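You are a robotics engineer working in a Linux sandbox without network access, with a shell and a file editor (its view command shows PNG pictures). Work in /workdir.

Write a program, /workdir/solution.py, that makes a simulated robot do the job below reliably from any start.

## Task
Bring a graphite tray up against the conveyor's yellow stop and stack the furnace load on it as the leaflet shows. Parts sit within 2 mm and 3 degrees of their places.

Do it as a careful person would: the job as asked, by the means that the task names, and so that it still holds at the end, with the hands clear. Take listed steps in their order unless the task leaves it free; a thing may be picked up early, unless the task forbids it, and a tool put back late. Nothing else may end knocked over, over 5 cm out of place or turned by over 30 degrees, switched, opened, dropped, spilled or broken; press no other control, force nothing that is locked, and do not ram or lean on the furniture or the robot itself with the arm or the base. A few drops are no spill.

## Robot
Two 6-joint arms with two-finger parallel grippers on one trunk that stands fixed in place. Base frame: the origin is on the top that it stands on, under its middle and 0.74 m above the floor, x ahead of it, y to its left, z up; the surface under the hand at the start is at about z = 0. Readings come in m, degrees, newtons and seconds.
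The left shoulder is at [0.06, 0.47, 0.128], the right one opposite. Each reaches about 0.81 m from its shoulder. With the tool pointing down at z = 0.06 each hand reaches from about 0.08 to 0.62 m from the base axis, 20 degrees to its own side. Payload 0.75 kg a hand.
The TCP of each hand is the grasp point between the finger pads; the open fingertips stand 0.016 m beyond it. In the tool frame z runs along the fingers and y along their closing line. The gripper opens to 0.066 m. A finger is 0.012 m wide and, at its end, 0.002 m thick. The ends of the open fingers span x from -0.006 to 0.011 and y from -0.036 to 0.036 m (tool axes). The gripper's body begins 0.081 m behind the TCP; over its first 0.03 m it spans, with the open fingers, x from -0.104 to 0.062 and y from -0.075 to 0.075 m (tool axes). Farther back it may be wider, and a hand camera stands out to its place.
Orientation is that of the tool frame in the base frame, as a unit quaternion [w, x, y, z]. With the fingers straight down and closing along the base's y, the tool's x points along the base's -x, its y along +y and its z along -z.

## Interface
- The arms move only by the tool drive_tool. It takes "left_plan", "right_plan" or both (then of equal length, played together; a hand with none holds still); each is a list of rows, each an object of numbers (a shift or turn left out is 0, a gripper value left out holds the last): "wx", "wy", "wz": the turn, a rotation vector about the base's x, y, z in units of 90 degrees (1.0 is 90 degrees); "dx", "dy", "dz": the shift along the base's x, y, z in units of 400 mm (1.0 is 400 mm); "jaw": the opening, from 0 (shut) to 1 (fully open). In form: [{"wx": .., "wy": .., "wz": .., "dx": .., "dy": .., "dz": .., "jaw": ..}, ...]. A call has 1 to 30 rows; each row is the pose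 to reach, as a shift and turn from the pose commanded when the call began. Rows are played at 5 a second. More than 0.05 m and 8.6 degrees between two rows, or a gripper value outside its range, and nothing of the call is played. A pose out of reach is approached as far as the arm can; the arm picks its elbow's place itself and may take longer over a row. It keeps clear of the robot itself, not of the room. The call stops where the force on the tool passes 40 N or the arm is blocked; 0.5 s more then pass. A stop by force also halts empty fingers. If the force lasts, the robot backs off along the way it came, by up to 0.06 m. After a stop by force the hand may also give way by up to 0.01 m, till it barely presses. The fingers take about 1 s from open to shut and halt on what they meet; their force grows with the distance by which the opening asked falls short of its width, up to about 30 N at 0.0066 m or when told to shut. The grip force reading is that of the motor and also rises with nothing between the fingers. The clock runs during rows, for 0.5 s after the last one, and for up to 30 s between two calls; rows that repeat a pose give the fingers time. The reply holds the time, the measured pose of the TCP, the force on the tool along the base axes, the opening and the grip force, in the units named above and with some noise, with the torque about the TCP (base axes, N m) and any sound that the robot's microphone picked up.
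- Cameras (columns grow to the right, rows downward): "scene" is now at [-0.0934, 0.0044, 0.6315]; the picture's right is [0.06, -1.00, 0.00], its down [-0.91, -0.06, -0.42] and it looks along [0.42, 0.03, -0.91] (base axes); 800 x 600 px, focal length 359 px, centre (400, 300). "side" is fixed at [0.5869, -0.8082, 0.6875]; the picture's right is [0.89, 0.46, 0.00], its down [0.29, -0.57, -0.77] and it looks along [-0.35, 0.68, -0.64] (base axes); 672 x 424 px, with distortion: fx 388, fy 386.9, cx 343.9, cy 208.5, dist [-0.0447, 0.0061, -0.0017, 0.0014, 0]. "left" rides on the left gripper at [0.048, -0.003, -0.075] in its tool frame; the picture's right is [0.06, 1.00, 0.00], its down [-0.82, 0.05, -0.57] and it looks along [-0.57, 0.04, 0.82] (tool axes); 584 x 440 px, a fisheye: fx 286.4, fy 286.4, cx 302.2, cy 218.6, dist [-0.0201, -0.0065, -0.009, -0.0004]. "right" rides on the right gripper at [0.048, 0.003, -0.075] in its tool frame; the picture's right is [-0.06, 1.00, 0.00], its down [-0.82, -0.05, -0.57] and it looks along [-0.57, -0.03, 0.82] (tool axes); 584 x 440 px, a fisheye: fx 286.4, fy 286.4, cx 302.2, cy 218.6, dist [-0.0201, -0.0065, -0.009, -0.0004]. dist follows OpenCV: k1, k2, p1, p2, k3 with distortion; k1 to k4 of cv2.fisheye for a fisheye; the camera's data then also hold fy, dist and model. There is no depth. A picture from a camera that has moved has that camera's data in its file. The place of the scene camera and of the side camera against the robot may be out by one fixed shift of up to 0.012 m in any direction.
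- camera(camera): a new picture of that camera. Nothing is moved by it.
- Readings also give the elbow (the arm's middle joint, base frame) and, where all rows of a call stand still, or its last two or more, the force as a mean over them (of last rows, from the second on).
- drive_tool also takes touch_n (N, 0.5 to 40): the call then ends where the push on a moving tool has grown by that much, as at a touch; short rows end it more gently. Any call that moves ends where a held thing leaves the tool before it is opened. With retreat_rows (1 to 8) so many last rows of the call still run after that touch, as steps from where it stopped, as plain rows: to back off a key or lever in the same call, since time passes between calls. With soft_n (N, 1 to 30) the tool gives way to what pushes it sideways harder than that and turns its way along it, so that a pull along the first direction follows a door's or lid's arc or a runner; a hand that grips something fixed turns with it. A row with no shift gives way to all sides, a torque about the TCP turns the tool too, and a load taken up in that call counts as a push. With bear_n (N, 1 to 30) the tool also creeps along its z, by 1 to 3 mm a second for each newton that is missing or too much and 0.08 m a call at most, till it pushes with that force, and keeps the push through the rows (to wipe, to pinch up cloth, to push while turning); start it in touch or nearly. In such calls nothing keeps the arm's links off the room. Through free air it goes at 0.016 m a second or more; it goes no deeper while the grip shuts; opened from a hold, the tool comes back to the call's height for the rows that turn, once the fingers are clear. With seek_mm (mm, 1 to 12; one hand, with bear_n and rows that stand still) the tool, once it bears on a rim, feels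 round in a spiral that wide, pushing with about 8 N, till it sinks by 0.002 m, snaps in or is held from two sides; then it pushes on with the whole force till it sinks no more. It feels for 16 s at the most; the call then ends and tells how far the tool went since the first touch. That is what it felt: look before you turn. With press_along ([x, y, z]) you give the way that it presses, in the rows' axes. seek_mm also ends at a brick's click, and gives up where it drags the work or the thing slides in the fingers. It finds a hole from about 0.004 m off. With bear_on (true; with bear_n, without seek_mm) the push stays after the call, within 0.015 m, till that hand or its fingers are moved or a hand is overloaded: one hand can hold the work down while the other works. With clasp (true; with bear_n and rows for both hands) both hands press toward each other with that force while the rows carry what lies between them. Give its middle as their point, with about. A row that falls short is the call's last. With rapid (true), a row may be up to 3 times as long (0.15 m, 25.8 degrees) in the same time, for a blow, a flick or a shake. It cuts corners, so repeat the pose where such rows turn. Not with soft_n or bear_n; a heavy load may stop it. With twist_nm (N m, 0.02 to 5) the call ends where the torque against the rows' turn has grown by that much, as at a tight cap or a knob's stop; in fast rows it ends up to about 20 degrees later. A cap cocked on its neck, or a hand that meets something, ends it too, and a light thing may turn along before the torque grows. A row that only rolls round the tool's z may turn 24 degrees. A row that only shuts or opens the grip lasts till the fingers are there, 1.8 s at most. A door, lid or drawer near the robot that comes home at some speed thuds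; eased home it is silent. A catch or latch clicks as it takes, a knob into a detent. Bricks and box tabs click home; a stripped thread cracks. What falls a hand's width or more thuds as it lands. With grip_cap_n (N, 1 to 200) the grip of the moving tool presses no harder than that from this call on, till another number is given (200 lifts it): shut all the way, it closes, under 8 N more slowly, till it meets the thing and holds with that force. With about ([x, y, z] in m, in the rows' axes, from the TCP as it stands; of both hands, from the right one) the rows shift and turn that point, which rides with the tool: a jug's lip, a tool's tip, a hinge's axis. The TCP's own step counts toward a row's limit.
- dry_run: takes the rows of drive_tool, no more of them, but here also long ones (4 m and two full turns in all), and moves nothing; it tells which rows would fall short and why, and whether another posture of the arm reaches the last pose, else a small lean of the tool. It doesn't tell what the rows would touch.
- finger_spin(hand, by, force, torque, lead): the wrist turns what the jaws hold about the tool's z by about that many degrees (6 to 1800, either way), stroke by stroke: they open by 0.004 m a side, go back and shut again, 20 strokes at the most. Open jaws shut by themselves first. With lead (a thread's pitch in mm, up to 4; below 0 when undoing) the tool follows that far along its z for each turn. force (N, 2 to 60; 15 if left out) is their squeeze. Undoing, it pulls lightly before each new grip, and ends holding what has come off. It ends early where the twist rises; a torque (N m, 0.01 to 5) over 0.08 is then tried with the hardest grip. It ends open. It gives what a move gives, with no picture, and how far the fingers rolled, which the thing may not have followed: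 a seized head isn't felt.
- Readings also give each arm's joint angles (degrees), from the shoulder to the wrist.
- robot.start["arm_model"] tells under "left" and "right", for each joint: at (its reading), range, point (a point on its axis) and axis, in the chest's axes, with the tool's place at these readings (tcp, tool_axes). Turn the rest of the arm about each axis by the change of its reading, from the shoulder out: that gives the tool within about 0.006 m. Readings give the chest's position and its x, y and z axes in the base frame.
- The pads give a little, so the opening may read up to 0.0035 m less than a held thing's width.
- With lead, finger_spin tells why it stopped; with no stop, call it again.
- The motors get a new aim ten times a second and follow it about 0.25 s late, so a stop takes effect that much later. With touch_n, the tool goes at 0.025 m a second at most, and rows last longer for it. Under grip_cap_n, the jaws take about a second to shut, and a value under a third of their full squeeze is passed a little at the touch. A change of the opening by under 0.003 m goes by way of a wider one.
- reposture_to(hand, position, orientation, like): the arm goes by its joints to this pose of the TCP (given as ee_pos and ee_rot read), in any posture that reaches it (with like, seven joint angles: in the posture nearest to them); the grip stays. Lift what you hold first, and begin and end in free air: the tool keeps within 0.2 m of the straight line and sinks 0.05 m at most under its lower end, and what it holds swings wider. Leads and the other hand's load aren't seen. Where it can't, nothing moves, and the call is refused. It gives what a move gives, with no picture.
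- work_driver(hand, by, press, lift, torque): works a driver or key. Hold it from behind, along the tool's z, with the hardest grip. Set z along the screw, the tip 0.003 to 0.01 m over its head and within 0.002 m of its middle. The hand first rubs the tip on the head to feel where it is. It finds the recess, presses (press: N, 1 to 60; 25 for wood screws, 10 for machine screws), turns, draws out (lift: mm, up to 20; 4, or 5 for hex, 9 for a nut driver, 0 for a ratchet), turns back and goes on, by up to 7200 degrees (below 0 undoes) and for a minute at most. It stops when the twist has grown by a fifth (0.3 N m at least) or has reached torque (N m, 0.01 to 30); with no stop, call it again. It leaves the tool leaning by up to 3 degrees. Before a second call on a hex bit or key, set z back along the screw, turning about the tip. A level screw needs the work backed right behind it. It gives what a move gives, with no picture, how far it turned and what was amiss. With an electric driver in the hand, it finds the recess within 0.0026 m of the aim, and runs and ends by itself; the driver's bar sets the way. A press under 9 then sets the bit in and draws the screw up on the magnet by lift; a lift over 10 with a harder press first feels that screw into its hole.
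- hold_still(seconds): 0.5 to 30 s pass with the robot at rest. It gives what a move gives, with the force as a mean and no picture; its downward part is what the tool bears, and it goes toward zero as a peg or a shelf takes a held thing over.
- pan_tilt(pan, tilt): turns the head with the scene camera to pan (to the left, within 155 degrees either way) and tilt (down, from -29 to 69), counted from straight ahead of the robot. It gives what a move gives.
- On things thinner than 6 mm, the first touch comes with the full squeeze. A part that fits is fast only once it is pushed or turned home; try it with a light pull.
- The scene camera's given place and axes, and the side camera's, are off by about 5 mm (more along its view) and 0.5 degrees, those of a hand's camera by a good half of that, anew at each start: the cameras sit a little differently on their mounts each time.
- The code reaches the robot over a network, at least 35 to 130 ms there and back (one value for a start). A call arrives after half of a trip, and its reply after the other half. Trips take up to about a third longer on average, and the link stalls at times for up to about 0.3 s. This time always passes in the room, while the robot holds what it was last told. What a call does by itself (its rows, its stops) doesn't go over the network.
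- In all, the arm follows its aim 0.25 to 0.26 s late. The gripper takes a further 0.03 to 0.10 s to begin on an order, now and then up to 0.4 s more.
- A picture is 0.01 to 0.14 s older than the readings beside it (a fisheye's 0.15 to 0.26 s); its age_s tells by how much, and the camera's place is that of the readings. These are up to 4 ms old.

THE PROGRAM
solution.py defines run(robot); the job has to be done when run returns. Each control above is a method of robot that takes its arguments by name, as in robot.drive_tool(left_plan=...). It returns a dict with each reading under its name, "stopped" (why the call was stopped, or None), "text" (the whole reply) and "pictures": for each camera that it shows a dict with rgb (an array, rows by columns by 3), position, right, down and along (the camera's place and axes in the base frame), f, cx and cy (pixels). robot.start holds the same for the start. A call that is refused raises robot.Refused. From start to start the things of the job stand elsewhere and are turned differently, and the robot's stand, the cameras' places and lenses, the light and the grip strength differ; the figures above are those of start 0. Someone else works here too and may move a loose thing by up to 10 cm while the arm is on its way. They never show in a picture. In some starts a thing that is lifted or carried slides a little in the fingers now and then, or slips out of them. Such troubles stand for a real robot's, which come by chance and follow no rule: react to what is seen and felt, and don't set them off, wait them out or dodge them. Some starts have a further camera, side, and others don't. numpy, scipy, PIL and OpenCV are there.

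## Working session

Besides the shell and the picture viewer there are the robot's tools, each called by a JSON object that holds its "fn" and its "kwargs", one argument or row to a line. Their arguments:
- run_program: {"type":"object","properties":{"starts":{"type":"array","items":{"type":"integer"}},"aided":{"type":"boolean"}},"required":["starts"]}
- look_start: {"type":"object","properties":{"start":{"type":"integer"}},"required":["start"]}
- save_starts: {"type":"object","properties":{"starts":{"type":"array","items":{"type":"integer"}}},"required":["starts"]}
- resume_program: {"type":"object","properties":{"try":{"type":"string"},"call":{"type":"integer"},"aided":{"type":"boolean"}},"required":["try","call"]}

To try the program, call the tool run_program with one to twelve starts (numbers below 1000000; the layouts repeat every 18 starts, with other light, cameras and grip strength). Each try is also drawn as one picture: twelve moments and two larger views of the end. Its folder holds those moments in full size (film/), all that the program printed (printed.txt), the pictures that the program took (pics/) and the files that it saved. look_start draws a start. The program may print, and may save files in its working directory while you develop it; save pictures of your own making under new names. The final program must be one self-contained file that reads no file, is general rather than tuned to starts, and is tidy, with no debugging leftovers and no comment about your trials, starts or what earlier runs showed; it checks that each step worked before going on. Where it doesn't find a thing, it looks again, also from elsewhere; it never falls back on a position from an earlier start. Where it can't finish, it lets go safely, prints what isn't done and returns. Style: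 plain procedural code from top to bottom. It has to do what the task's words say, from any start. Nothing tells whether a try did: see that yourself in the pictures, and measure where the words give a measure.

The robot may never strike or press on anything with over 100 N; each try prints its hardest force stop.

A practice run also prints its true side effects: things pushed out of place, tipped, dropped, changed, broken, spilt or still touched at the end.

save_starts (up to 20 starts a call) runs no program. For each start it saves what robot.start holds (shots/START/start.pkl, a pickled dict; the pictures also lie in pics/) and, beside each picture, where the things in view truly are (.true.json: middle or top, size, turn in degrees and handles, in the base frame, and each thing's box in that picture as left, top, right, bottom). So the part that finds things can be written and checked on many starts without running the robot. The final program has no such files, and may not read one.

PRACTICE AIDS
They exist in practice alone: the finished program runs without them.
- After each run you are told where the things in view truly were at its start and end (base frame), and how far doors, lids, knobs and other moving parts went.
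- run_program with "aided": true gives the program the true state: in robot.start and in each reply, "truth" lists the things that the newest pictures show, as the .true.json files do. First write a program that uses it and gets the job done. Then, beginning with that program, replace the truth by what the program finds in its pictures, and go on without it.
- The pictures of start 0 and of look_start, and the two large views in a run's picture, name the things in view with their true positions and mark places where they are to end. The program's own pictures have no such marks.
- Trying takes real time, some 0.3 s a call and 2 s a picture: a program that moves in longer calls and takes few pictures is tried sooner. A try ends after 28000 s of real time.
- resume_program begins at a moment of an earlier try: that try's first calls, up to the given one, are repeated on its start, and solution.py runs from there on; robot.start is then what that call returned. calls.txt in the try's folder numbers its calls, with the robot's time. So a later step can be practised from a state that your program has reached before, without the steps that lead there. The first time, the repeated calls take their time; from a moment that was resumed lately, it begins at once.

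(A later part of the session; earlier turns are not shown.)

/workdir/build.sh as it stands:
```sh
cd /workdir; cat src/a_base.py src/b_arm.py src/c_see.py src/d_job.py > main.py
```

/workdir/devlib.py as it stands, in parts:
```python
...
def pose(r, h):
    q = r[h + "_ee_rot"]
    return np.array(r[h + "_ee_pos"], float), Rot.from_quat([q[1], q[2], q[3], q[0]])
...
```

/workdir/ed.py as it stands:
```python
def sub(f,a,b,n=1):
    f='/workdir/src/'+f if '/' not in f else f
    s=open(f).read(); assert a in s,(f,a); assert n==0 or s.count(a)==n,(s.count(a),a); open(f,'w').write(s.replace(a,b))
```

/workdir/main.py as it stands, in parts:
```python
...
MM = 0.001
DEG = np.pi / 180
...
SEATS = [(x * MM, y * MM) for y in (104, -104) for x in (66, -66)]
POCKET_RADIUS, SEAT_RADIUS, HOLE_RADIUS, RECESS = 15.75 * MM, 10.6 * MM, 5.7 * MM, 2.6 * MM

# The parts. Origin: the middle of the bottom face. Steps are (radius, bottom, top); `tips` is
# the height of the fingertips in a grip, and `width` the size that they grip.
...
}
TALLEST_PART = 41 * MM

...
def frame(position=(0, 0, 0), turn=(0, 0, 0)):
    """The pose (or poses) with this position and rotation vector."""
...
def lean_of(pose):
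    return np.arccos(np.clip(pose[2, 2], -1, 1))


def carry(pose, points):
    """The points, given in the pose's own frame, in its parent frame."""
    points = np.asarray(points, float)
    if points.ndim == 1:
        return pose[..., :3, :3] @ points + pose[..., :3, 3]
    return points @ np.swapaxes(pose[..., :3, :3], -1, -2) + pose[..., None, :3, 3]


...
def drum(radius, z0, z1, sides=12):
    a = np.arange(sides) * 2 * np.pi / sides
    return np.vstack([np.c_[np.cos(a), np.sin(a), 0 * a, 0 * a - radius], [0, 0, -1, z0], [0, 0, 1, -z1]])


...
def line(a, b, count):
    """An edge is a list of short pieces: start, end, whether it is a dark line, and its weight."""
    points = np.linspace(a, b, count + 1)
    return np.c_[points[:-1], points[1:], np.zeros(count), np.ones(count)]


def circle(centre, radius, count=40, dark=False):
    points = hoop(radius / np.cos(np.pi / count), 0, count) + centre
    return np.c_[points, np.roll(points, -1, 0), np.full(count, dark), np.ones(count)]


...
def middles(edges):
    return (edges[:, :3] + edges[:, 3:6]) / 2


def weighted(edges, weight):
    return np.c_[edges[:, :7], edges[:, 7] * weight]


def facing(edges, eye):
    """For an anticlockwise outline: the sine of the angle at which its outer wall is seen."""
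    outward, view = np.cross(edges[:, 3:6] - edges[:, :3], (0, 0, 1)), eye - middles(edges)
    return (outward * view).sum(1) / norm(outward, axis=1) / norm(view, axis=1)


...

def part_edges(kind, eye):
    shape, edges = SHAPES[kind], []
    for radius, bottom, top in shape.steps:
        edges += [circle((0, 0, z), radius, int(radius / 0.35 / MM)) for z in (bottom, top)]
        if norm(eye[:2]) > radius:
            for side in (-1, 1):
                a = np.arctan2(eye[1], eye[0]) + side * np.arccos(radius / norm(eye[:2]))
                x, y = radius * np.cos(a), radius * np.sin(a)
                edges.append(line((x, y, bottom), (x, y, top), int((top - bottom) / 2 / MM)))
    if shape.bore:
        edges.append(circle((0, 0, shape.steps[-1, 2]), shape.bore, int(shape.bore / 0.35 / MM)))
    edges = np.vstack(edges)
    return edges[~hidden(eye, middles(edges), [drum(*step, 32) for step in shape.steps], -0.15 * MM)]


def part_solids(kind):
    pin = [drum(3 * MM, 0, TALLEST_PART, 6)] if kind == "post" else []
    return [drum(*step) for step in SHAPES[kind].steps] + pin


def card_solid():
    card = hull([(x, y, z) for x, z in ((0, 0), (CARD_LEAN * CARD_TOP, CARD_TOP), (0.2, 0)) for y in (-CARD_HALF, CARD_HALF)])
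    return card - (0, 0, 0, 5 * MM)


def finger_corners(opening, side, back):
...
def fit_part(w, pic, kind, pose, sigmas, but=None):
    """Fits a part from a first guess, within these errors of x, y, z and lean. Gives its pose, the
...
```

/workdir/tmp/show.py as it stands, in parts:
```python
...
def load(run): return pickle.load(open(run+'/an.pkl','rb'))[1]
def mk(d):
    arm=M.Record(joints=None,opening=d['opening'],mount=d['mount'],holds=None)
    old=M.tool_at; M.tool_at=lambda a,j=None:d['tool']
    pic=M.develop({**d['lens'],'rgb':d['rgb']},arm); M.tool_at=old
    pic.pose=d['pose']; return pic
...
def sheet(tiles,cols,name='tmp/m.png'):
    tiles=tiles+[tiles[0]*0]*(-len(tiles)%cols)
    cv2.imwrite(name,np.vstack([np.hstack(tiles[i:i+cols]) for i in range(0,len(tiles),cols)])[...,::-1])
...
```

```bash
cd /workdir; cat dbg.py; cat tmp/an1.py; cat tmp/show.py; cat tmp/fitp.py; cat tmp/fitq.py; ls runs runs/008_start0 | head -60
```

```text
"""Development wrapper: records replies so that a run can be replayed offline."""
import pickle, time, sys, os, traceback, numpy as np, cv2
class Tap:
    def __init__(s, robot):
        s._r=robot; s.start=robot.start; s.Refused=robot.Refused; s.n=0; s.t=0; s.f=open('calls.pkl','wb'); s._put('start',{},robot.start); s.truth=robot.start.get('truth')
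    def _put(s,name,kw,r):
        r=dict(r)
        if r.get('pictures'): r['pictures']={k:{**p,'rgb':cv2.imencode('.png',np.asarray(p['rgb']))[1]} for k,p in r['pictures'].items()}
        pickle.dump((name,kw,r),s.f); s.f.flush()
    def __getattr__(s,name):
        def call(**kw):
            r=getattr(s._r,name)(**kw); s.n+=1; s.t=r.get('t',s.t); s.truth=r.get('truth',s.truth); s._put(name,kw,r); return r
        return call
def calls(folder):
    f=open(folder+'/calls.pkl','rb')
    while True:
        try: name,kw,r=pickle.load(f)
        except Exception: return
        if r.get('pictures'): r['pictures']={k:{**p,'rgb':cv2.imdecode(p['rgb'],1)} for k,p in r['pictures'].items()}
        yield name,kw,r
class End(BaseException): pass
class Replay:
    class Refused(Exception): pass
    def __init__(s,folder):
        s.it=calls(folder); s.start=next(s.it)[2]; s.n=0; s.t=0; s.truth=s.start.get('truth')
    def __getattr__(s,name):
        def call(**kw):
            try: n,k,r=next(s.it)
            except StopIteration: raise End('end')
            if n!=name: raise End(f'diverged at {s.n}: {name} vs {n}')
            s.n+=1; s.t=r.get('t',s.t); s.truth=r.get('truth',s.truth); return r
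        return call
import os; os.environ['OMP_NUM_THREADS']='1'
import sys; sys.path.insert(0,'/workdir')
import numpy as np, main as M, dbg, hooks, importlib, pickle, io, contextlib
np.set_printoptions(suppress=True,precision=2,linewidth=200)
run=sys.argv[1]; r=dbg.Replay(run); hooks.install(M,r)
rec=[]; pics=[]
od=M.drive
def drive(w,arm,path,opening=None):
    j0=arm.joints.copy(); b=arm.bias.copy()
    od(w,arm,path,opening)
    rec.append(dict(n=r.n,caller=sys._getframe(1).f_code.co_name,c2=sys._getframe(3).f_code.co_name,arm=arm.name,j0=j0,path=path,bias=b,slack=arm.slack.copy(),j=arm.joints.copy(),miss=(M.tool_at(arm)-M.tool_at(arm,path[-1]))[:3,3],holds=arm.holds and arm.holds.kind))
M.drive=drive
op=M.photo
import copy
def photo(w,arm):
    pic=op(w,arm)
    pics.append(dict(n=r.n,caller=sys._getframe(1).f_code.co_name,rgb=pic.rgb,lens={k:v for k,v in pic.lens.items() if k!='rgb'},pose=pic.pose,trays=pic.trays,mount=arm.mount,tool=M.tool_at(arm),opening=arm.opening,arm=arm.name,holds=arm.holds and (arm.holds.kind,arm.holds.pose.copy()),parts=[(p.kind,p.pose.copy(),bool(p.place)) for p in w.parts if not p.held],conveyor=w.conveyor,grasp=dict(G),truth=r.truth))
    return pic
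M.photo=photo
G={}
oc=M.close_on
def close_on(w,arm,t,width):
    oc(w,arm,t,width); G['tool']=M.tool_at(arm); G['grip']=arm.grip.copy()
M.close_on=close_on
with contextlib.redirect_stdout(io.StringIO()):
    try: importlib.import_module(sys.argv[2]).job(M,r)
    except dbg.End as e: print('END',e,file=sys.stderr)
pickle.dump((rec,pics),open(run+'/an.pkl','wb'))
print(run,r.n,len(rec),len(pics))
import sys; sys.path.insert(0,'/workdir')
import pickle,numpy as np,cv2,main as M
def load(run): return pickle.load(open(run+'/an.pkl','rb'))[1]
def mk(d):
    arm=M.Record(joints=None,opening=d['opening'],mount=d['mount'],holds=None)
    old=M.tool_at; M.tool_at=lambda a,j=None:d['tool']
    pic=M.develop({**d['lens'],'rgb':d['rgb']},arm); M.tool_at=old
    pic.pose=d['pose']; return pic
def crop(d,things,centre,half=75,k=3,gamma=0.6):
    pic=mk(d); c=np.round(M.pixels_of(pic,centre)).astype(int)
    im=cv2.warpAffine(pic.rgb,np.array([[k,0,-k*(c[0]-half)+(k-1)/2],[0,k,-k*(c[1]-half)+(k-1)/2]],float),(2*half*k,2*half*k),flags=cv2.INTER_CUBIC)
    im=(255*(im/255)**gamma).astype(np.uint8)
    for kind,pose in things:
        e=M.part_edges(kind,M.carry(M.inv(pose),pic.pose[:3,3]))
        for p in M.pixels_of(pic,M.carry(pose,M.middles(e))):
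            q=np.round((p-c+half)*k+(k-1)/2).astype(int)
            if (q>=0).all() and (q<2*half*k).all(): im[q[1],q[0]]=(255,0,0)
    cv2.putText(im,f"{d['n']} {d['caller']}",(3,14),0,0.5,(255,255,0),1)
    return im
def sheet(tiles,cols,name='tmp/m.png'):
    tiles=tiles+[tiles[0]*0]*(-len(tiles)%cols)
    cv2.imwrite(name,np.vstack([np.hstack(tiles[i:i+cols]) for i in range(0,len(tiles),cols)])[...,::-1])
if __name__=='__main__':
    T=[]
    for d in load('runs/008_start2'):
        if d['holds'] and 234<d['n']<270: T.append(crop(d,[d['holds']],M.carry(d['holds'][1],(0,0,0.015)),66))
    for d in load('runs/008_start0'):
        if d['holds'] and d['n'] in (72,74,96,98,139,141): T.append(crop(d,[d['holds']],M.carry(d['holds'][1],(0,0,0.007)),66))
    sheet(T,4)
import os; os.environ['OMP_NUM_THREADS']='1'
from show import *
from main import MM,DEG,carry,inv,norm,frame
np.set_printoptions(suppress=True,precision=2,linewidth=200)
# rims: radius, z, side (0 all, 1 near only, -1 far only)
MODELS={'ring':dict(rims=[(15,.8,0),(15,13.2,0),(14.2,14,1),(9,13.3,0),(9.7,14,-1),(9,.7,0)],prof=[(15,.8),(15,13.2)],bore=9,walls=[(0,1)]),
 'bush':dict(rims=[(15,.7,0),(15,2.5,0),(10,3,0),(10,21.3,0),(9.3,22,1),(6,21.4,0),(6,.6,0)],prof=[(15,.7),(15,2.5),(10,3),(10,21.3)],bore=6,walls=[(2,3)]),
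 'post':dict(rims=[(10,.7,0),(10,31.5,0),(9.4,32,1),(5,32,0),(5,36,-1),(2.2,40,0)],prof=[(10,.7),(10,31.5),(5,32),(5,36),(2.2,40)],bore=0,walls=[(0,1),(3,4)])}
def edges_of(m,rims,eye):
    E=[];own=[]
    for i,(r,z,side) in enumerate(rims):
        e=M.circle((0,0,z*MM),r*MM,int(m['rims'][i][0]*3)); f=M.facing(e,eye)
        if side: e=M.weighted(e,side*f>0.15)
        E.append(e)
    for a,b in m['walls']:
        for s in (-1,1):
            r=(rims[a][0]+rims[b][0])/2*MM
            an=np.arctan2(eye[1],eye[0])+s*np.arccos(min(1,r/norm(eye[:2])))
            E.append(M.line((r*np.cos(an),r*np.sin(an),rims[a][1]*MM),(r*np.cos(an),r*np.sin(an),rims[b][1]*MM),int((m['rims'][b][1]-m['rims'][a][1])/2)))
    return np.vstack(E),np.repeat(np.arange(len(E)),[len(e) for e in E])
def visible(m,e,eye):
    p=M.middles(e); d=eye-p; d/=norm(d,axis=1,keepdims=True)
    q=(p[:,None]+d[:,None]*np.arange(1,45)[:,None]*MM)/MM; r=np.hypot(q[...,0],q[...,1])
    pr=np.array(m['prof'],float)
    return ~((r<np.interp(q[...,2],pr[:,1],pr[:,0],0,0)-0.25)&(r>m['bore']+.25*bool(m['bore'])-1e-9)).any(1)
def observations(kind,runs):
    O=[]
    for run in runs:
        for d in load(run):
            pic=None
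            c=[(p,'seated' if pl else 'table') for k,p,pl in d['parts'] if k==kind and norm(p[:3,3]-d['pose'][:3,3])<0.19]
            if d['holds'] and d['holds'][0]==kind and d['caller']=='pick': c.append((d['holds'][1],'hand'))
            for p,how in c:
                pic=pic or mk(d)
                if how=='hand':
                    T=d['tool']@inv(d['grasp']['tool']); p0=inv(T)@p
                else: T=np.eye(4); p0=p
                if how=='seated':
                    t=[t for t in (d['truth'] if isinstance(d['truth'],list) else d['truth']['things']) if kind in t['name'] and np.hypot(*(np.array(t['centre'][:2])-p[:2,3]))<0.005]
                    if not t or t[0]['tilt']>1 or not d['trays']: continue
                z=0 if how!='seated' else 0.050
                eye=carry(inv(T),d['pose'][:3,3]); v=p0[:3,3]-eye
                pos=eye+v*(z-eye[2])/v[2] if how!='seated' else np.r_[p0[:2,3],z]
                if M.look_up(pic.classes,M.pixels_of(pic,carry(T,pos+(0,0,.01))),4)==4 and how!='hand': continue
                O.append(dict(pic=pic,pose=T@frame(pos),how=how,n=d['n'],run=run,d=d))
    return O
def fit(m,rims,o,sig,scales=([3,2,1.3],[1.3,.9])):
    pic=o['pic']; back=inv(pic.pose); st=np.zeros(5)
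    pa=lambda s:[back@o['pose']@M.twist(np.r_[s,0])]
    for sc in scales:
        here=pic.pose@pa(st)[0]; eye=carry(inv(here),pic.pose[:3,3])
        e,own=edges_of(m,rims,eye)
        keep=visible(m,e,eye)&(e[:,7]>0)&(M.look_up(pic.classes,M.pixels_of(pic,carry(here,M.middles(e))),4)!=4)
        st,info,ma,sh=M.track(pic,[e[keep]],pa,st,np.diag(np.square(sig)),sc)
    return st,here,keep,ma[0]/(sh[0]+1e-9),eye,info
if __name__=='__main__':
  runs=sys.argv[2:]
  kind=sys.argv[1]; m=MODELS[kind]; rims=np.array(m['rims'],float)
  O=observations(kind,runs); print(kind,len(O),{h:sum(o['how']==h for o in O) for h in ('table','hand','seated')})
  O=[o for i,o in enumerate(O) if o['how']=='hand' or i%max(1,len(O)//90)==0]
  for it in range(6):
    n=2*len(rims); H=np.eye(n)/1.0**2; g=-(rims[:,:2]-np.array(m['rims'])[:,:2]).ravel()/1.0**2; stat=np.zeros((len(rims)+4,2))
    for o in O:
        sig=[2*MM,2*MM,.2*MM]+[(1.5 if o['how']=='hand' else .1)*DEG]*2
        st,_,keep,ma,eye,_=fit(m,rims,o,sig)
        if ma<0.55 or keep.sum()<40: continue
        pic=o['pic']
        def px(x,which=M.middles):
            rr=rims.copy(); rr[:,:2]+=x[:n].reshape(-1,2)
            return M.pixels_of(pic,carry(o['pose']@M.twist(np.r_[st+x[n:]*sig,0]),which(edges_of(m,rr,eye)[0][keep])))
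        z=np.zeros(n+5); p=px(z); run=px(z,lambda e:e[:,3:6])-px(z,lambda e:e[:,:3]); L=norm(run,axis=1); N=run[:,::-1]*(1,-1)/L[:,None]
        off,sg=M.edge_peaks(pic,p,N,np.zeros(len(p),bool),3)
        v=sg*np.exp(-.5*(off/1.0)**2); tot=v.sum(1); res=(v*off).sum(1)/(tot+1e-9); wt=tot/(tot+.15)*np.minimum(1,L/3)/.6**2
        J=np.stack([((px(1e-3*e)-p)*N).sum(1)/1e-3 for e in np.eye(n+5)],1)
        A=J.T@(J*wt[:,None]); b=J.T@(wt*res); A[n:,n:]+=np.eye(5); b[n:]-=st/sig
        K=A[:n,n:]@inv(A[n:,n:]); H+=A[:n,:n]-K@A[n:,:n]; g+=b[:n]-K@b[n:]
        own=edges_of(m,rims,eye)[1][keep]; np.add.at(stat,own,np.c_[v.max(1),np.ones(len(v))])
    rims[:,:2]+=1.5*np.linalg.solve(H,g).reshape(-1,2)
  print(np.c_[rims,np.sqrt(np.diag(inv(H))).reshape(-1,2),stat[:len(rims),0]/(stat[:len(rims),1]+1e-9),stat[:len(rims),1]])
  for name,rr in (('start',np.array(m['rims'],float)),('fitted',rims)):
    for how in ('table','hand','seated'):
        R=np.array([np.r_[f[0][2]/MM,f[0][3:]/DEG,f[3]] for f in (fit(m,rr,o,[3*MM,3*MM,3*MM,3*DEG,3*DEG],([3,2,1.3],[1.3,.9],[1.3,.9])) for o in O if o['how']==how) if f[3]>.5 and f[2].sum()>40])
        if len(R): print(name,how,len(R),'z,lean,match mean',R.mean(0),'sd',R.std(0))
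from fitp import *
MODELS.update({'ring':dict(rims=[(14.7,2,0),(14.55,13.8,0),(9,14,0),(9,1.2,0)],prof=[(14.7,2),(14.55,13.8)],bore=9,walls=[(0,1)]),
 'bush':dict(rims=[(15,2.5,0),(14.75,4.8,0),(10,5.5,0),(9.6,21.6,0),(6,22,0)],prof=[(15,2.5),(14.75,4.8),(10,5.5),(9.6,21.6)],bore=6,walls=[(2,3)]),
 'post':dict(rims=[(9.93,.6,0),(9.95,32.8,0),(4.92,33.3,0),(4.85,37.5,-1),(2.2,40,0)],prof=[(10,.6),(10,32.8),(4.9,33),(4.9,37.5),(2.2,40)],bore=0,walls=[(0,1),(2,3)])})
def groups(kind,runs):
    G=[]
    for run in runs:
        g=[]
        for d in load(run):
            pic=None
            for k,p,pl in d['parts']:
                if k!=kind or norm(p[:3,3]-d['pose'][:3,3])>0.24 or (pl and not d['trays']): continue
                pic=pic or mk(d)
                if any(M.look_up(pic.classes,M.pixels_of(pic,p[:3,3]+h),4)==4 for h in M.hoop(.01,.01,3)): continue
                if d['holds'] and M.hidden(pic.pose[:3,3],p[None,:3,3],M.placed(d['holds'][1],M.part_solids(d['holds'][0])),.012)[0]: continue
                if pl:
                    t=[t for t in (d['truth'] if isinstance(d['truth'],list) else d['truth']['things']) if kind in t['name'] and np.hypot(*(np.array(t['centre'][:2])-p[:2,3]))<0.007]
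                    if t and t[0]['tilt']>1: continue
                    if not t and kind!='post': continue
                v=p[:3,3]-d['pose'][:3,3]
                pos=d['pose'][:3,3]+v*(0-d['pose'][2,3])/v[2] if not pl else np.r_[p[:2,3],0.05]
                o=dict(pic=pic,pose=frame(pos),how='seated' if pl else 'table')
                for gg in g:
                    if norm(gg[0]['pose'][:3,3]-pos)<0.006: gg.append(o); break
                else: g.append([o])
        G+=[gg[::max(1,len(gg)//5)] for gg in g if len(gg)>1]
    return G
if __name__=='__main__':
  kind=sys.argv[1]; m=MODELS[kind]; rims=np.array(m['rims'],float); G=groups(kind,sys.argv[2:]); print(kind,len(G),sum(map(len,G)))
  for it in range(5):
    n=2*len(rims); H=np.eye(n)/2.0**2; g=-(rims[:,:2]-np.array(m['rims'])[:,:2]).ravel()/2.0**2; stat=np.zeros((len(rims)+4,2)); sc=[]
    for gg in G:
        Hg=np.zeros((n+2,n+2)); bg=np.zeros(n+2); Hg[n:,n:]=np.eye(2)/25; ref=None; pp=[]
        for o in gg:
            st,here,keep,ma,eye,_=fit(m,rims,o,[2*MM,2*MM,.01*MM,.01*DEG,.01*DEG])
            if ma<0.6 or keep.sum()<40: continue
            ref=here[:2,3] if ref is None else ref; pic=o['pic']
            if norm(here[:2,3]-ref)>3*MM: continue
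            pp.append(here[:2,3])
            def px(x,which=M.middles):
                rr=rims.copy(); rr[:,:2]+=x[:n].reshape(-1,2)
                return M.pixels_of(pic,carry(frame(MM*(np.r_[x[n:n+2],0]+x[n+2:]))@here,which(edges_of(m,rr,eye)[0][keep])))
            z=np.zeros(n+5); p=px(z); run=px(z,lambda e:e[:,3:6])-px(z,lambda e:e[:,:3]); L=norm(run,axis=1); N=run[:,::-1]*(1,-1)/L[:,None]
            off,sg=M.edge_peaks(pic,p,N,np.zeros(len(p),bool),3)
            v=sg*np.exp(-.5*(off/1.0)**2); tot=v.sum(1); res=(v*off).sum(1)/(tot+1e-9); wt=tot/(tot+.15)*np.minimum(1,L/3)/.6**2
            J=np.stack([((px(1e-3*e)-p)*N).sum(1)/1e-3 for e in np.eye(n+5)],1)
            res=res+J[:,n:n+2]@(here[:2,3]-ref)/MM
            A=J.T@(J*wt[:,None]); b=J.T@(wt*res); A[n+2:,n+2:]+=np.eye(3)/.35**2
            k=n+2; K=A[:k,k:]@inv(A[k:,k:]); Hg+=A[:k,:k]-K@A[k:,:k]; bg+=b[:k]-K@b[k:]
            own=edges_of(m,rims,eye)[1][keep]; np.add.at(stat,own,np.c_[v.max(1),np.ones(len(v))])
        if len(pp)>1: sc+=list((np.array(pp)-np.mean(pp,0))/MM*np.sqrt(len(pp)/(len(pp)-1)))
        K=Hg[:n,n:]@inv(Hg[n:,n:]); H+=Hg[:n,:n]-K@Hg[n:,:n]; g+=bg[:n]-K@bg[n:]
    rims[:,:2]+=1.2*np.linalg.solve(H,g).reshape(-1,2)
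  print(np.c_[rims,np.sqrt(np.diag(inv(H))).reshape(-1,2),stat[:len(rims),0]/(stat[:len(rims),1]+1e-9),stat[:len(rims),1]]); print('scatter',np.std(sc,0),len(sc))
runs:
002_start8
003_start0
004_start0
004_start2
004_start7
005_start0
005_start1
005_start3
007_start1
007_start13
007_start2
007_start5
008_start0
008_start2
008_start3
008_start5

runs/008_start0:
an.pkl
calls.pkl
calls.txt
film
film.png
log.txt
pics
printed.txt
solution.py
```

View /workdir/start0/pics/000_scene.png

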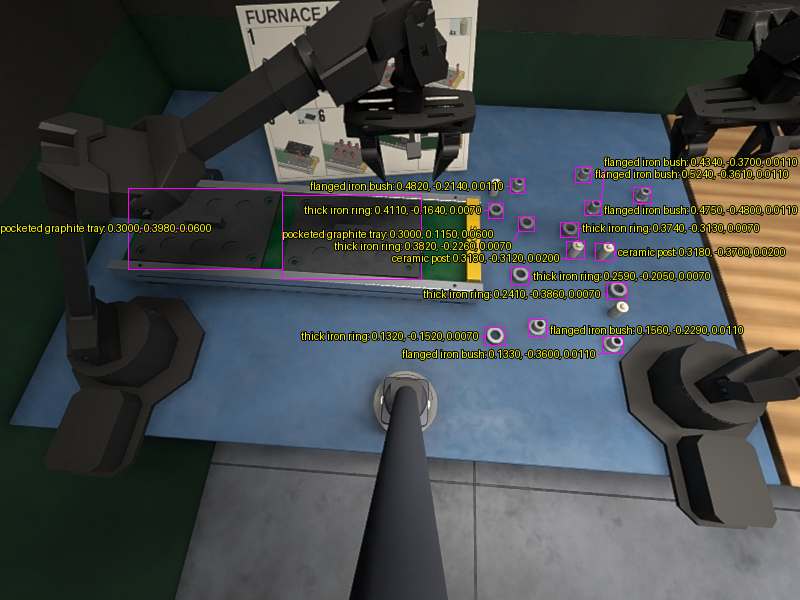

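```bash
cd /workdir/tmp; python - <<'E'
s=open('fitq.py').read()
s=s.replace("            pic=None\n","            pic=None\n            if d['holds'] and d['holds'][0]=='tray': continue\n")
open('fitq.py','w').write(s)
E
cd /workdir; time python tmp/fitq.py bush runs/008_start0 runs/008_start2 runs/008_start3 runs/008_start5
```

```text
bush 8 26
[[ 14.85   3.53   0.     0.03   0.23   0.9  621.  ]
 [ 14.86   3.56   0.     0.03   0.23   0.89 613.  ]
 [ 10.11   4.59   0.     0.04   0.24   0.91 235.  ]
 [  9.66  20.27   0.     0.03   0.21   0.87 386.  ]
 [  6.02  20.8    0.     0.03   0.2    0.92 327.  ]]
scatter [0.7  0.81] 22
real	0m11.468s
user	0m10.330s
sys	0m1.116s
```

```bash
cd /workdir; sed -n 60,140p runs/008_start3/log.txt | cut -c1-220
```

```text
[49 128s] travel right [ 340.  -469.9  220. ] q [  0. -94.  95.   1.  88.   3.] miss [ 0.09  0.39  0.62 -0.04 -0.12 -0.01]
[50 130s] travel left [465.77 423.78 179.57] q [ -6. -74.  81.  -2.  75.  -1.] miss [-0.06  0.71  0.9  -0.08 -0.23 -0.21]
[51 130s] photo left True [0.89 0.75] [69 77] {} 
[51 130s] parts bbbbbbppprrrrrr
[53 138s] travel left [194.94 405.97 165.75] q [ -10. -111.  121.  -12.   91.  137.] miss [-0.11 -0.38  0.57  0.03  0.07 -0.31]
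[54 138s] photo left True [0.89 0.77 0.92 0.94] [ 92  77 105  77] {0: (([  0.24, 491.03,  53.46]), ([-0.29, -0.  , -0.52])), 1: (([ -0.12, 207.82,  54.73]), ([-0.23,  0.04,  1.  ]))} 
[54 138s] parts bbbbbbppprrrrrr
[56 146s] travel left [340.  470.1 220. ] q [  1. -93.  95.  -2.  88.  -0.] miss [ 0.19  0.77  0.49 -0.17 -0.23  0.35]
[57 150s] travel right [ 100.39 -319.7   197.53] q [  74. -107.  112.    2.  100.    7.] miss [-0.22  0.19  0.35  0.19  0.03 -0.15]
[58 150s] photo right True [0.98 0.79] [116  77] {} 
[58 150s] parts bbbbbbpppprrrrrr
[59 155s] travel right [ 340.  -469.9  220. ] q [  0. -94.  96.   1.  88.   3.] miss [ 0.16  0.69  0.48 -0.31  0.   -0.06]
[60 160s] travel left [296.54 109.94 124.87] q [-55. -63.  77.  -2.  76.  33.] miss [-0.02  1.    0.16 -0.15  0.29  0.18]
[61 160s] photo left True [0.95 0.77 0.83] [309  77 203] {1: (([ -0.35, 206.62,  53.21]), ([0.05, 0.07, 1.06]))} 
[64 167s] settle True 2 miss [ 0.48  0.09 -0.25] bias [ 0.   -0.74 -0.43 -0.03  0.12  0.  ]
[66 170s] descend miss [ 0.13 -0.27  0.75] [0.23 0.16 0.1 ]
[67 172s] CLOSED tray 14.0 33.0 grip [ 2.42  0.   22.44] [ 0. -0. -1.]
[69 176s] hoisted [293.97 111.53  76.01] [0.54 0.49 0.53] bias [ 0.06 -1.78 -0.72 -0.05 -0.22 -0.16]
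[70 176s] photo left True [0.92 0.   0.82] [91  0 83] {1: (([ -2.34, 207.43,  76.44]), ([0.47, 0.07, 0.38]))} ('conv', ([-3.54, -1.81, -0.27]), ([-0.5 ,  0.31, -0.29]))
[72 179s] photo left True [0.87 0.   0.71] [36  0 49] {} ('conv', ([-0.06,  0.89,  1.64]), ([ 0.2 , -0.2 , -0.19]))
[77 194s] settle False 5 miss [-0.76 -1.1  -0.4 ] bias [ 0.23 -1.34 -0.6  -0.2   0.1   0.07]
[78 195s] LOWERED tray [-1.2   0.07 -1.73] lean [-0.27 -0.52] F [-0.4, 1.8, 4.8]
[79 195s] photo left True [0.93 0.   0.85] [74  0 69] {1: (([ -1.2 , 127.23,  53.3 ]), ([ 0.2 , -0.35, -0.43]))} ('conv', ([-0.51,  0.36,  0.57]), ([0.08, 0.03, 0.06]))
[81 198s] photo left True [0.95 0.   0.8 ] [71  0 50] {} ('conv', ([-0.8 ,  0.01,  0.55]), ([ 0.15,  0.03, -0.01]))
[85 203s] photo left True [0.97 0.74 0.81] [148  78  65] {1: (([ -0.11, 121.63,  53.8 ]), ([ 0.32, -0.03,  0.08]))} 
[85 203s] AT STOP [  0.19 121.6   52.37] [ 0.29 -0.06  0.09] ([0.3, 0.029, 0.06], 0, -90.0)
[85 203s] PICK right ring [ 262.62 -360.19   -2.51] ([0.265, -0.355, 0.007], 0, -149.0)
[86 213s] travel left [340.  470.1 220. ] q [  1. -93.  95.  -2.  88.  -0.] miss [-0.08 -1.02 -0.1   0.11  0.13 -0.18]
[87 216s] travel right [ 240.05 -373.26   64.15] q [  28. -116.  147.    2.   34.    0.] miss [ 0.23  0.15  0.3  -0.05 -0.14  0.32]
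[88 216s] photo right False [0.   0.79] [ 0 77] {} 
[88 216s] parts bbbbbbpppprrrrrr
[91 224s] settle True 2 miss [-1.26 -0.94 -2.18] bias [-0.02 -0.52 -0.37 -0.01  0.11  0.08]
[93 227s] descend miss [-1.9  -0.11  0.93] [0.06 0.28 0.06]
[94 228s] CLOSED ring 28.6 32.9 grip [ 3.18  0.   22.95] [-0.42  0.   -0.91]
[96 231s] photo right False [0. 0.] [0 0] {} 
[96 231s] inhand ring sight 0.61 match 0.82 [ 1.81 -0.33 24.12] [-22.34   0.4 ]
[97 237s] travel right [341.58  75.73 108.  ] q [ 61. -38.  43.   4.  63.  -4.] miss [ 0.25  0.16  0.73  0.12 -0.06 -0.02]
[98 237s] photo right True [0.92 0.   0.86] [133   0 118] {1: (([  0.05, 121.89,  53.05]), ([ 0.15,  0.01, -0.16]))} 
[98 237s] inhand ring sight 0.60 match 0.76 [ 1.83 -0.46 24.02] [-22.12   0.65]
[103 251s] settle False 5 miss [0.79 0.08 0.63] bias [-0.06 -1.01 -0.56  0.03 -0.03  0.  ]
[104 253s] LOWERED ring [ 0.08  0.02 -0.82] lean [-0.22 -0.1 ] F [-1.0, -3.1, 4.2]
[108 258s] photo right True [0.92 0.8  0.82] [171  77 143] {1: (([  0.05, 121.34,  52.88]), ([-0.03,  0.13, -0.2 ]))} 
[108 258s] SEATED? ring [48. 58.] sight 0.91 match 0.80 [-0.31 -1.12 -1.85] [1.11 4.93] ([0.347, 0.084, 0.059], 7, -112.0)
[108 258s] PICK right ring [ 173.77 -228.67   -2.3 ] ([0.177, -0.225, 0.007], 0, -144.0)
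[109 265s] travel right [ 166.21 -241.8    67.97] q [ 66. -99. 132.  -2.  42.  11.] miss [ 0.14 -0.67 -0.28  0.23 -0.16 -0.08]
[110 265s] photo right True [0.94 0.79] [194  77] {} 
[110 265s] parts bbbbbbpppprrrrrr
[112 270s] settle True 1 miss [0.82 0.5  0.31] bias [-0.24 -0.64 -0.35  0.22  0.11 -0.49]
[114 274s] descend miss [ 0.56 -2.16 -0.49] [-0.16  0.24 -0.31]
[115 275s] CLOSED ring 28.7 33.4 grip [ 1.71  0.   21.77] [-0.25 -0.   -0.97]
[117 278s] photo right True [0.93 0.  ] [87  0] {} 
[117 278s] inhand ring sight 0.56 match 0.71 [-0.48 -0.12 22.07] [-12.73  -0.05]
[118 282s] travel right [247.72  78.11 106.39] q [ 70. -39.  42.   2.  74.  -2.] miss [-0.22  0.15  0.56  0.2  -0.03 -0.33]
[119 282s] photo right True [0.88 0.   0.92 0.82] [ 86   0  70 128] {0: (([  1.11, 490.8 ,  52.91]), ([-0.06, -0.09, -0.61])), 1: (([  0.8 , 122.67,  52.94]), ([ 0.14, -0.15, -0.11]))} 
[119 282s] inhand ring sight 0.56 match 0.75 [-0.57 -0.33 22.35] [-12.67   0.66]
[124 297s] settle False 5 miss [-0.51 -1.04 -3.36] bias [-0.01 -1.16 -0.53  0.14 -0.06 -0.16]
[125 298s] LOWERED ring [ 0.11 -1.07 -0.64] lean [-0.12 -0.08] F [-0.9, -3.8, 3.4]
[129 303s] photo right True [0.89 0.64 0.93 0.8 ] [111  77  80 144] {0: (([  0.52, 490.37,  52.5 ]), ([-0.2 , -0.07, -0.54])), 1: (([  0.79, 122.29,  53.43]), ([-0.  , -0.12,  0.  ]))} 
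[129 303s] SEATED? ring [-48.  58.] sight 1.00 match 0.80 [ 0.24 -2.27 -1.14] [-0.35  5.01] ([0.252, 0.084, 0.059], 7, -127.0)
[129 303s] PICK right ring [ 238.38 -222.84   -2.89] ([0.241, -0.219, 0.007], 0, -96.0)
[130 310s] travel right [ 233.65 -231.06   68.45] q [ 53. -87. 121.   2.  47.  -5.] miss [-0.04 -0.48 -0.21  0.1  -0.24 -0.13]
[131 310s] photo right True [0.94 0.79 0.86] [156  77  46] {} 
[131 310s] parts bbbbbbpppprrrrrr
[133 315s] settle True 1 miss [ 0.22 -0.08  1.77] bias [ 0.04 -0.7  -0.41  0.08  0.03 -0.17]
[135 319s] descend miss [-1.29 -0.4  -1.  ] [-0.42  0.2   0.41]
[136 320s] CLOSED ring 28.7 33.0 grip [ 1.87  0.   21.09] [-0.17  0.   -0.99]
[138 323s] photo right True [0.93 0.  ] [110   0] {} 
[138 323s] inhand ring sight 0.57 match 0.76 [ 0.5  -0.19 21.36] [-7.93  0.19]
[139 327s] travel right [344.45  24.34 106.06] q [ 60. -37.  37.   1.  81.   2.] miss [ 0.12  0.23  0.39 -0.08  0.02 -0.26]
[140 327s] photo right True [0.94 0.   0.79] [123   0  98] {1: (([  0.49, 123.06,  52.63]), ([ 0.18, -0.05,  0.03]))} 
[140 327s] inhand ring sight 0.57 match 0.86 [ 0.65 -0.2  21.12] [-8.13  0.47]
[145 341s] settle False 5 miss [-0.19 -1.48 -2.8 ] bias [ 0.08 -1.24 -0.66  0.15 -0.11  0.05]
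[146 343s] LOWERED ring [ 0.07 -1.12 -0.39] lean [0.07 0.39] F [-1.6, -2.1, 4.6]
[150 347s] photo right True [0.94 0.74 0.79] [176  77 117] {1: (([  0.64, 122.88,  52.77]), ([0.1 , 0.01, 0.01]))} 
[150 347s] SEATED? ring [48.  0.] sight 0.98 match 0.88 [-0.28 -1.54 -1.8 ] [-0.48  4.04] ([0.347, 0.027, 0.059], 6, -97.0)
[150 347s] PICK right ring [ 190.83 -395.51   -2.43] ([0.191, -0.392, 0.007], 0, -3.0)
[151 355s] travel right [ 192.56 -394.51   69.57] q [  30. -111.  139.    1.   62.    3.] miss [ 0.44 -1.27 -0.27 -0.1  -0.35  0.55]
[152 355s] photo right False [0.88 0.78] [ 4 77] {} 
[152 355s] parts bbbbbbpppprrrrrr
[154 360s] settle True 1 miss [-0.1   0.09 -0.61] bias [-0.05 -0.6  -0.49  0.06  0.12 -0.28]
[156 364s] descend miss [-0.27 -1.04 -0.2 ] [-0.41  0.56 -0.15]
```

```bash
cd /workdir; cp -r src tmp/src_008; python - <<'E'
from ed import sub
sub('a_base.py','5.7 * MM, 2.6 * MM','5.7 * MM, 3 * MM')
s=open('src/a_base.py').read()
a=s.index('# The parts. Origin'); b=s.index('TALLEST_PART =')
s=s[:a]+'''# The parts. Origin: the middle of the bottom face. `steps` are (radius, bottom, top); `rims` and
# `bore` are the (radius, height) at which the rounded edges show; `tips` is the height of the
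# fingertips in a grip, and `width` the size that they grip.
SHAPES = {
    "ring": Record(count=6, steps=MM * np.array([(15, 0, 14)]), tips=6 * MM, width=30 * MM,
                   rims=MM * np.array([(14.83, 1.2), (14.75, 12.85)]), bore=MM * np.array([(9.1, 0.5), (9, 13.5)])),
    "post": Record(count=4, steps=MM * np.array([(10, 0, 33), (5, 33, 40)]), tips=19 * MM, width=20 * MM,
                   rims=MM * np.array([(9.9, 0.3), (9.96, 32.7), (4.9, 33.2), (4.85, 37.7), (2.3, 39.8)]), bore=[]),
    "bush": Record(count=6, steps=MM * np.array([(15, 0, 5), (10, 5, 22)]), tips=10.5 * MM, width=20 * MM,
                   rims=MM * np.array([(14.85, 1.2), (14.8, 4.2), (10.1, 5.3), (9.63, 21)]), bore=MM * np.array([(6, 0.5), (6, 21.5)])),
}
'''+s[b:]
a=s.index('def part_edges'); b=s.index('def card_solid')
s=s[:a]+'''def part_edges(kind, eye):
    """The rims and the outline of a part's walls, as far as the part itself does not hide them."""
    shape = SHAPES[kind]
    edges = [circle((0, 0, z), radius, int(radius / 0.35 / MM)) for radius, z in [*shape.rims, *shape.bore]]
    if kind == "post":
        edges[3] = weighted(edges[3], facing(edges[3], eye) < -0.15)
    for low, high in zip(shape.rims, shape.rims[1:]):
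        if high[1] - low[1] > 4 * MM and norm(eye[:2]) > low[0]:
            for side in (-1, 1):
                a = np.arctan2(eye[1], eye[0]) + side * np.arccos(low[0] / norm(eye[:2]))
                edges.append(line(*[(r * np.cos(a), r * np.sin(a), z) for r, z in (low, high)], int((high[1] - low[1]) / 2 / MM)))
    edges = np.vstack(edges)
    toward = eye - middles(edges)
    way = middles(edges)[:, None] + (toward / norm(toward, axis=1, keepdims=True))[:, None] * np.arange(1, 45)[:, None] * MM
    radius = np.hypot(way[..., 0], way[..., 1])
    within = radius < np.interp(way[..., 2], *shape.rims.T[::-1], 0, 0) - 0.25 * MM
    hollow = radius < shape.bore[0, 0] + 0.25 * MM if len(shape.bore) else False
    return edges[(edges[:, 7] > 0) & ~(within > hollow).any(1)]


def part_solids(kind):
    return [drum(*step) for step in SHAPES[kind].steps]


'''+s[b:]
open('src/a_base.py','w').write(s)
E
sh build.sh
cat > tmp/ev1.py <<'E'
import os; os.environ['OMP_NUM_THREADS']='1'
from show import *
from main import MM,DEG,carry,inv,norm,frame,Record
np.set_printoptions(suppress=True,precision=2,linewidth=200)
def W(d,skip):
    parts=[Record(kind=k,pose=p,held=False) for k,p,pl in d['parts'] if norm(p[:3,3]-skip)>0.01]
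    return Record(conveyor=d['conveyor'],card=frame((0,0,-1)),fixtures=[],reserved=[],trays=[Record(kind='tray',pose=p,held=False) for p in d['trays'].values()],parts=parts)
def T(d): return d['truth'] if isinstance(d['truth'],list) else d['truth']['things']
R={}
for run in sys.argv[1:]:
    for d in load(run):
        if d['holds'] and d['holds'][0]=='tray': continue
        pic=None
        for k,p,pl in d['parts']:
            if norm(p[:3,3]-d['pose'][:3,3])>0.17: continue
            t=[t for t in T(d) if k in t['name'] and np.hypot(*(np.array(t['centre'][:2])-p[:2,3]))<0.012]
            if not t or (pl and not d['trays']): continue
            t=t[0]; pic=pic or mk(d)
            if not pl:
                v=p[:3,3]-d['pose'][:3,3]; pos=d['pose'][:3,3]+v*(0-d['pose'][2,3])/v[2]
                f=M.fit_part(W(d,p[:3,3]),pic,k,frame(pos),[2*MM,2*MM,.3*MM,.2*DEG]); g=M.fit_part(W(d,p[:3,3]),pic,k,f.pose,[2*MM,2*MM,2*MM,.2*DEG])
                if f.sight>.6 and not d['holds']: R.setdefault((k,'table'),[]).append(np.r_[(f.pose[:2,3]-t['centre'][:2])/MM,g.pose[2,3]/MM,f.match])
            else:
                tr=min(d['trays'].values(),key=lambda q:q[1,3]); loc=carry(inv(tr),p[:3,3]); xy=min(M.POCKETS+M.SEATS,key=lambda xy:norm(loc[:2]-xy)); tg=tr@frame(xy+(-M.RECESS,))
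                f=M.fit_part(W(d,p[:3,3]),pic,k,tg,[1.5*MM,1.5*MM,1.5*MM,4*DEG]); e=inv(tg)@f.pose
                if f.sight>.6 and d['caller']=='seat' and not d['holds']: R.setdefault((k,'rim' if t['tilt']>1 else 'seated'),[]).append(np.r_[norm(e[:2,3])/MM,e[2,3]/MM,M.lean_of(e)/DEG,f.match,f.span])
        if d['holds']:
            pic=pic or mk(d); k,p=d['holds']; g0=d['grasp']['grip']; Tt=d['tool']@inv(d['grasp']['tool']); p0=inv(Tt)@p
            eye=carry(inv(Tt),d['pose'][:3,3]); v=p0[:3,3]-eye; pos=eye+v*(0-eye[2])/v[2]
            f=M.fit_part(W(d,p[:3,3]),pic,k,Tt@frame(pos),[2*MM,2*MM,2*MM,2*DEG]); e=inv(Tt)@f.pose
            R.setdefault((k,'hand'),[]).append(np.r_[e[2,3]/MM,e[:2,2]/DEG,f.match])
for k,v in sorted(R.items()):
    v=np.array(v); print(k,len(v),'mean',v.mean(0),'sd',v.std(0),'min',v.min(0),'max',v.max(0))
E
python tmp/ev1.py runs/008_start{0,2,3,5}
```

```text
('bush', 'hand') 2 mean [ 4.04  0.72 -2.52  0.67] sd [0.16 0.38 0.14 0.02] min [ 3.89  0.34 -2.66  0.65] max [ 4.2   1.1  -2.38  0.68]
('bush', 'seated') 2 mean [0.76 0.39 0.84 0.86 0.14] sd [0.24 1.12 0.52 0.03 0.01] min [ 0.52 -0.73  0.33  0.83  0.13] max [1.   1.51 1.36 0.88 0.15]
('bush', 'table') 1 mean [-0.9  -7.49  4.07  0.76] sd [0. 0. 0. 0.] min [-0.9  -7.49  4.07  0.76] max [-0.9  -7.49  4.07  0.76]
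('post', 'hand') 30 mean [-0.09  0.31  0.18  0.79] sd [0.55 0.4  0.41 0.05] min [-1.15 -0.32 -0.91  0.69] max [1.3  1.18 1.02 0.88]
('post', 'seated') 3 mean [0.84 1.51 0.82 0.86 0.16] sd [0.21 0.94 0.58 0.01 0.  ] min [0.61 0.71 0.14 0.85 0.16] max [1.12 2.83 1.56 0.88 0.17]
('post', 'table') 5 mean [ 2.19 -0.4   0.1   0.73] sd [1.99 1.88 0.62 0.2 ] min [-0.91 -3.69 -0.73  0.34] max [4.36 1.59 1.09 0.86]
('ring', 'hand') 43 mean [0.75 0.46 0.39 0.79] sd [0.79 0.34 0.36 0.06] min [-2.66 -0.61 -0.11  0.58] max [2.16 1.17 2.18 0.91]
('ring', 'rim') 8 mean [3.91 2.78 6.71 0.85 0.15] sd [1.33 0.9  0.46 0.05 0.  ] min [0.59 0.61 6.25 0.78 0.14] max [5.09 3.69 7.79 0.93 0.16]
('ring', 'seated') 16 mean [0.92 0.03 1.06 0.83 0.15] sd [0.29 0.74 0.9  0.05 0.01] min [ 0.4  -1.27  0.18  0.72  0.14] max [1.59 1.55 3.75 0.91 0.17]
('ring', 'table') 27 mean [ 1.97 -1.8  -0.54  0.75] sd [2.63 2.51 1.22 0.13] min [ -3.02 -10.3   -3.23   0.12] max [6.03 1.93 1.63 0.86]
```

```bash
cd /workdir; cat > tmp/v1.py <<'E'
from show import *
T=[]
for run in ('0','2','3','5'):
    ds=[d for d in load('runs/008_start'+run) if d['caller']=='seat' and not d['holds']]
    for d in (ds[3],ds[-1]):
        T.append(cv2.resize(d['rgb'],(438,330),interpolation=cv2.INTER_AREA))
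sheet(T,4)
E
python tmp/v1.py
```

```text
(no output)
```

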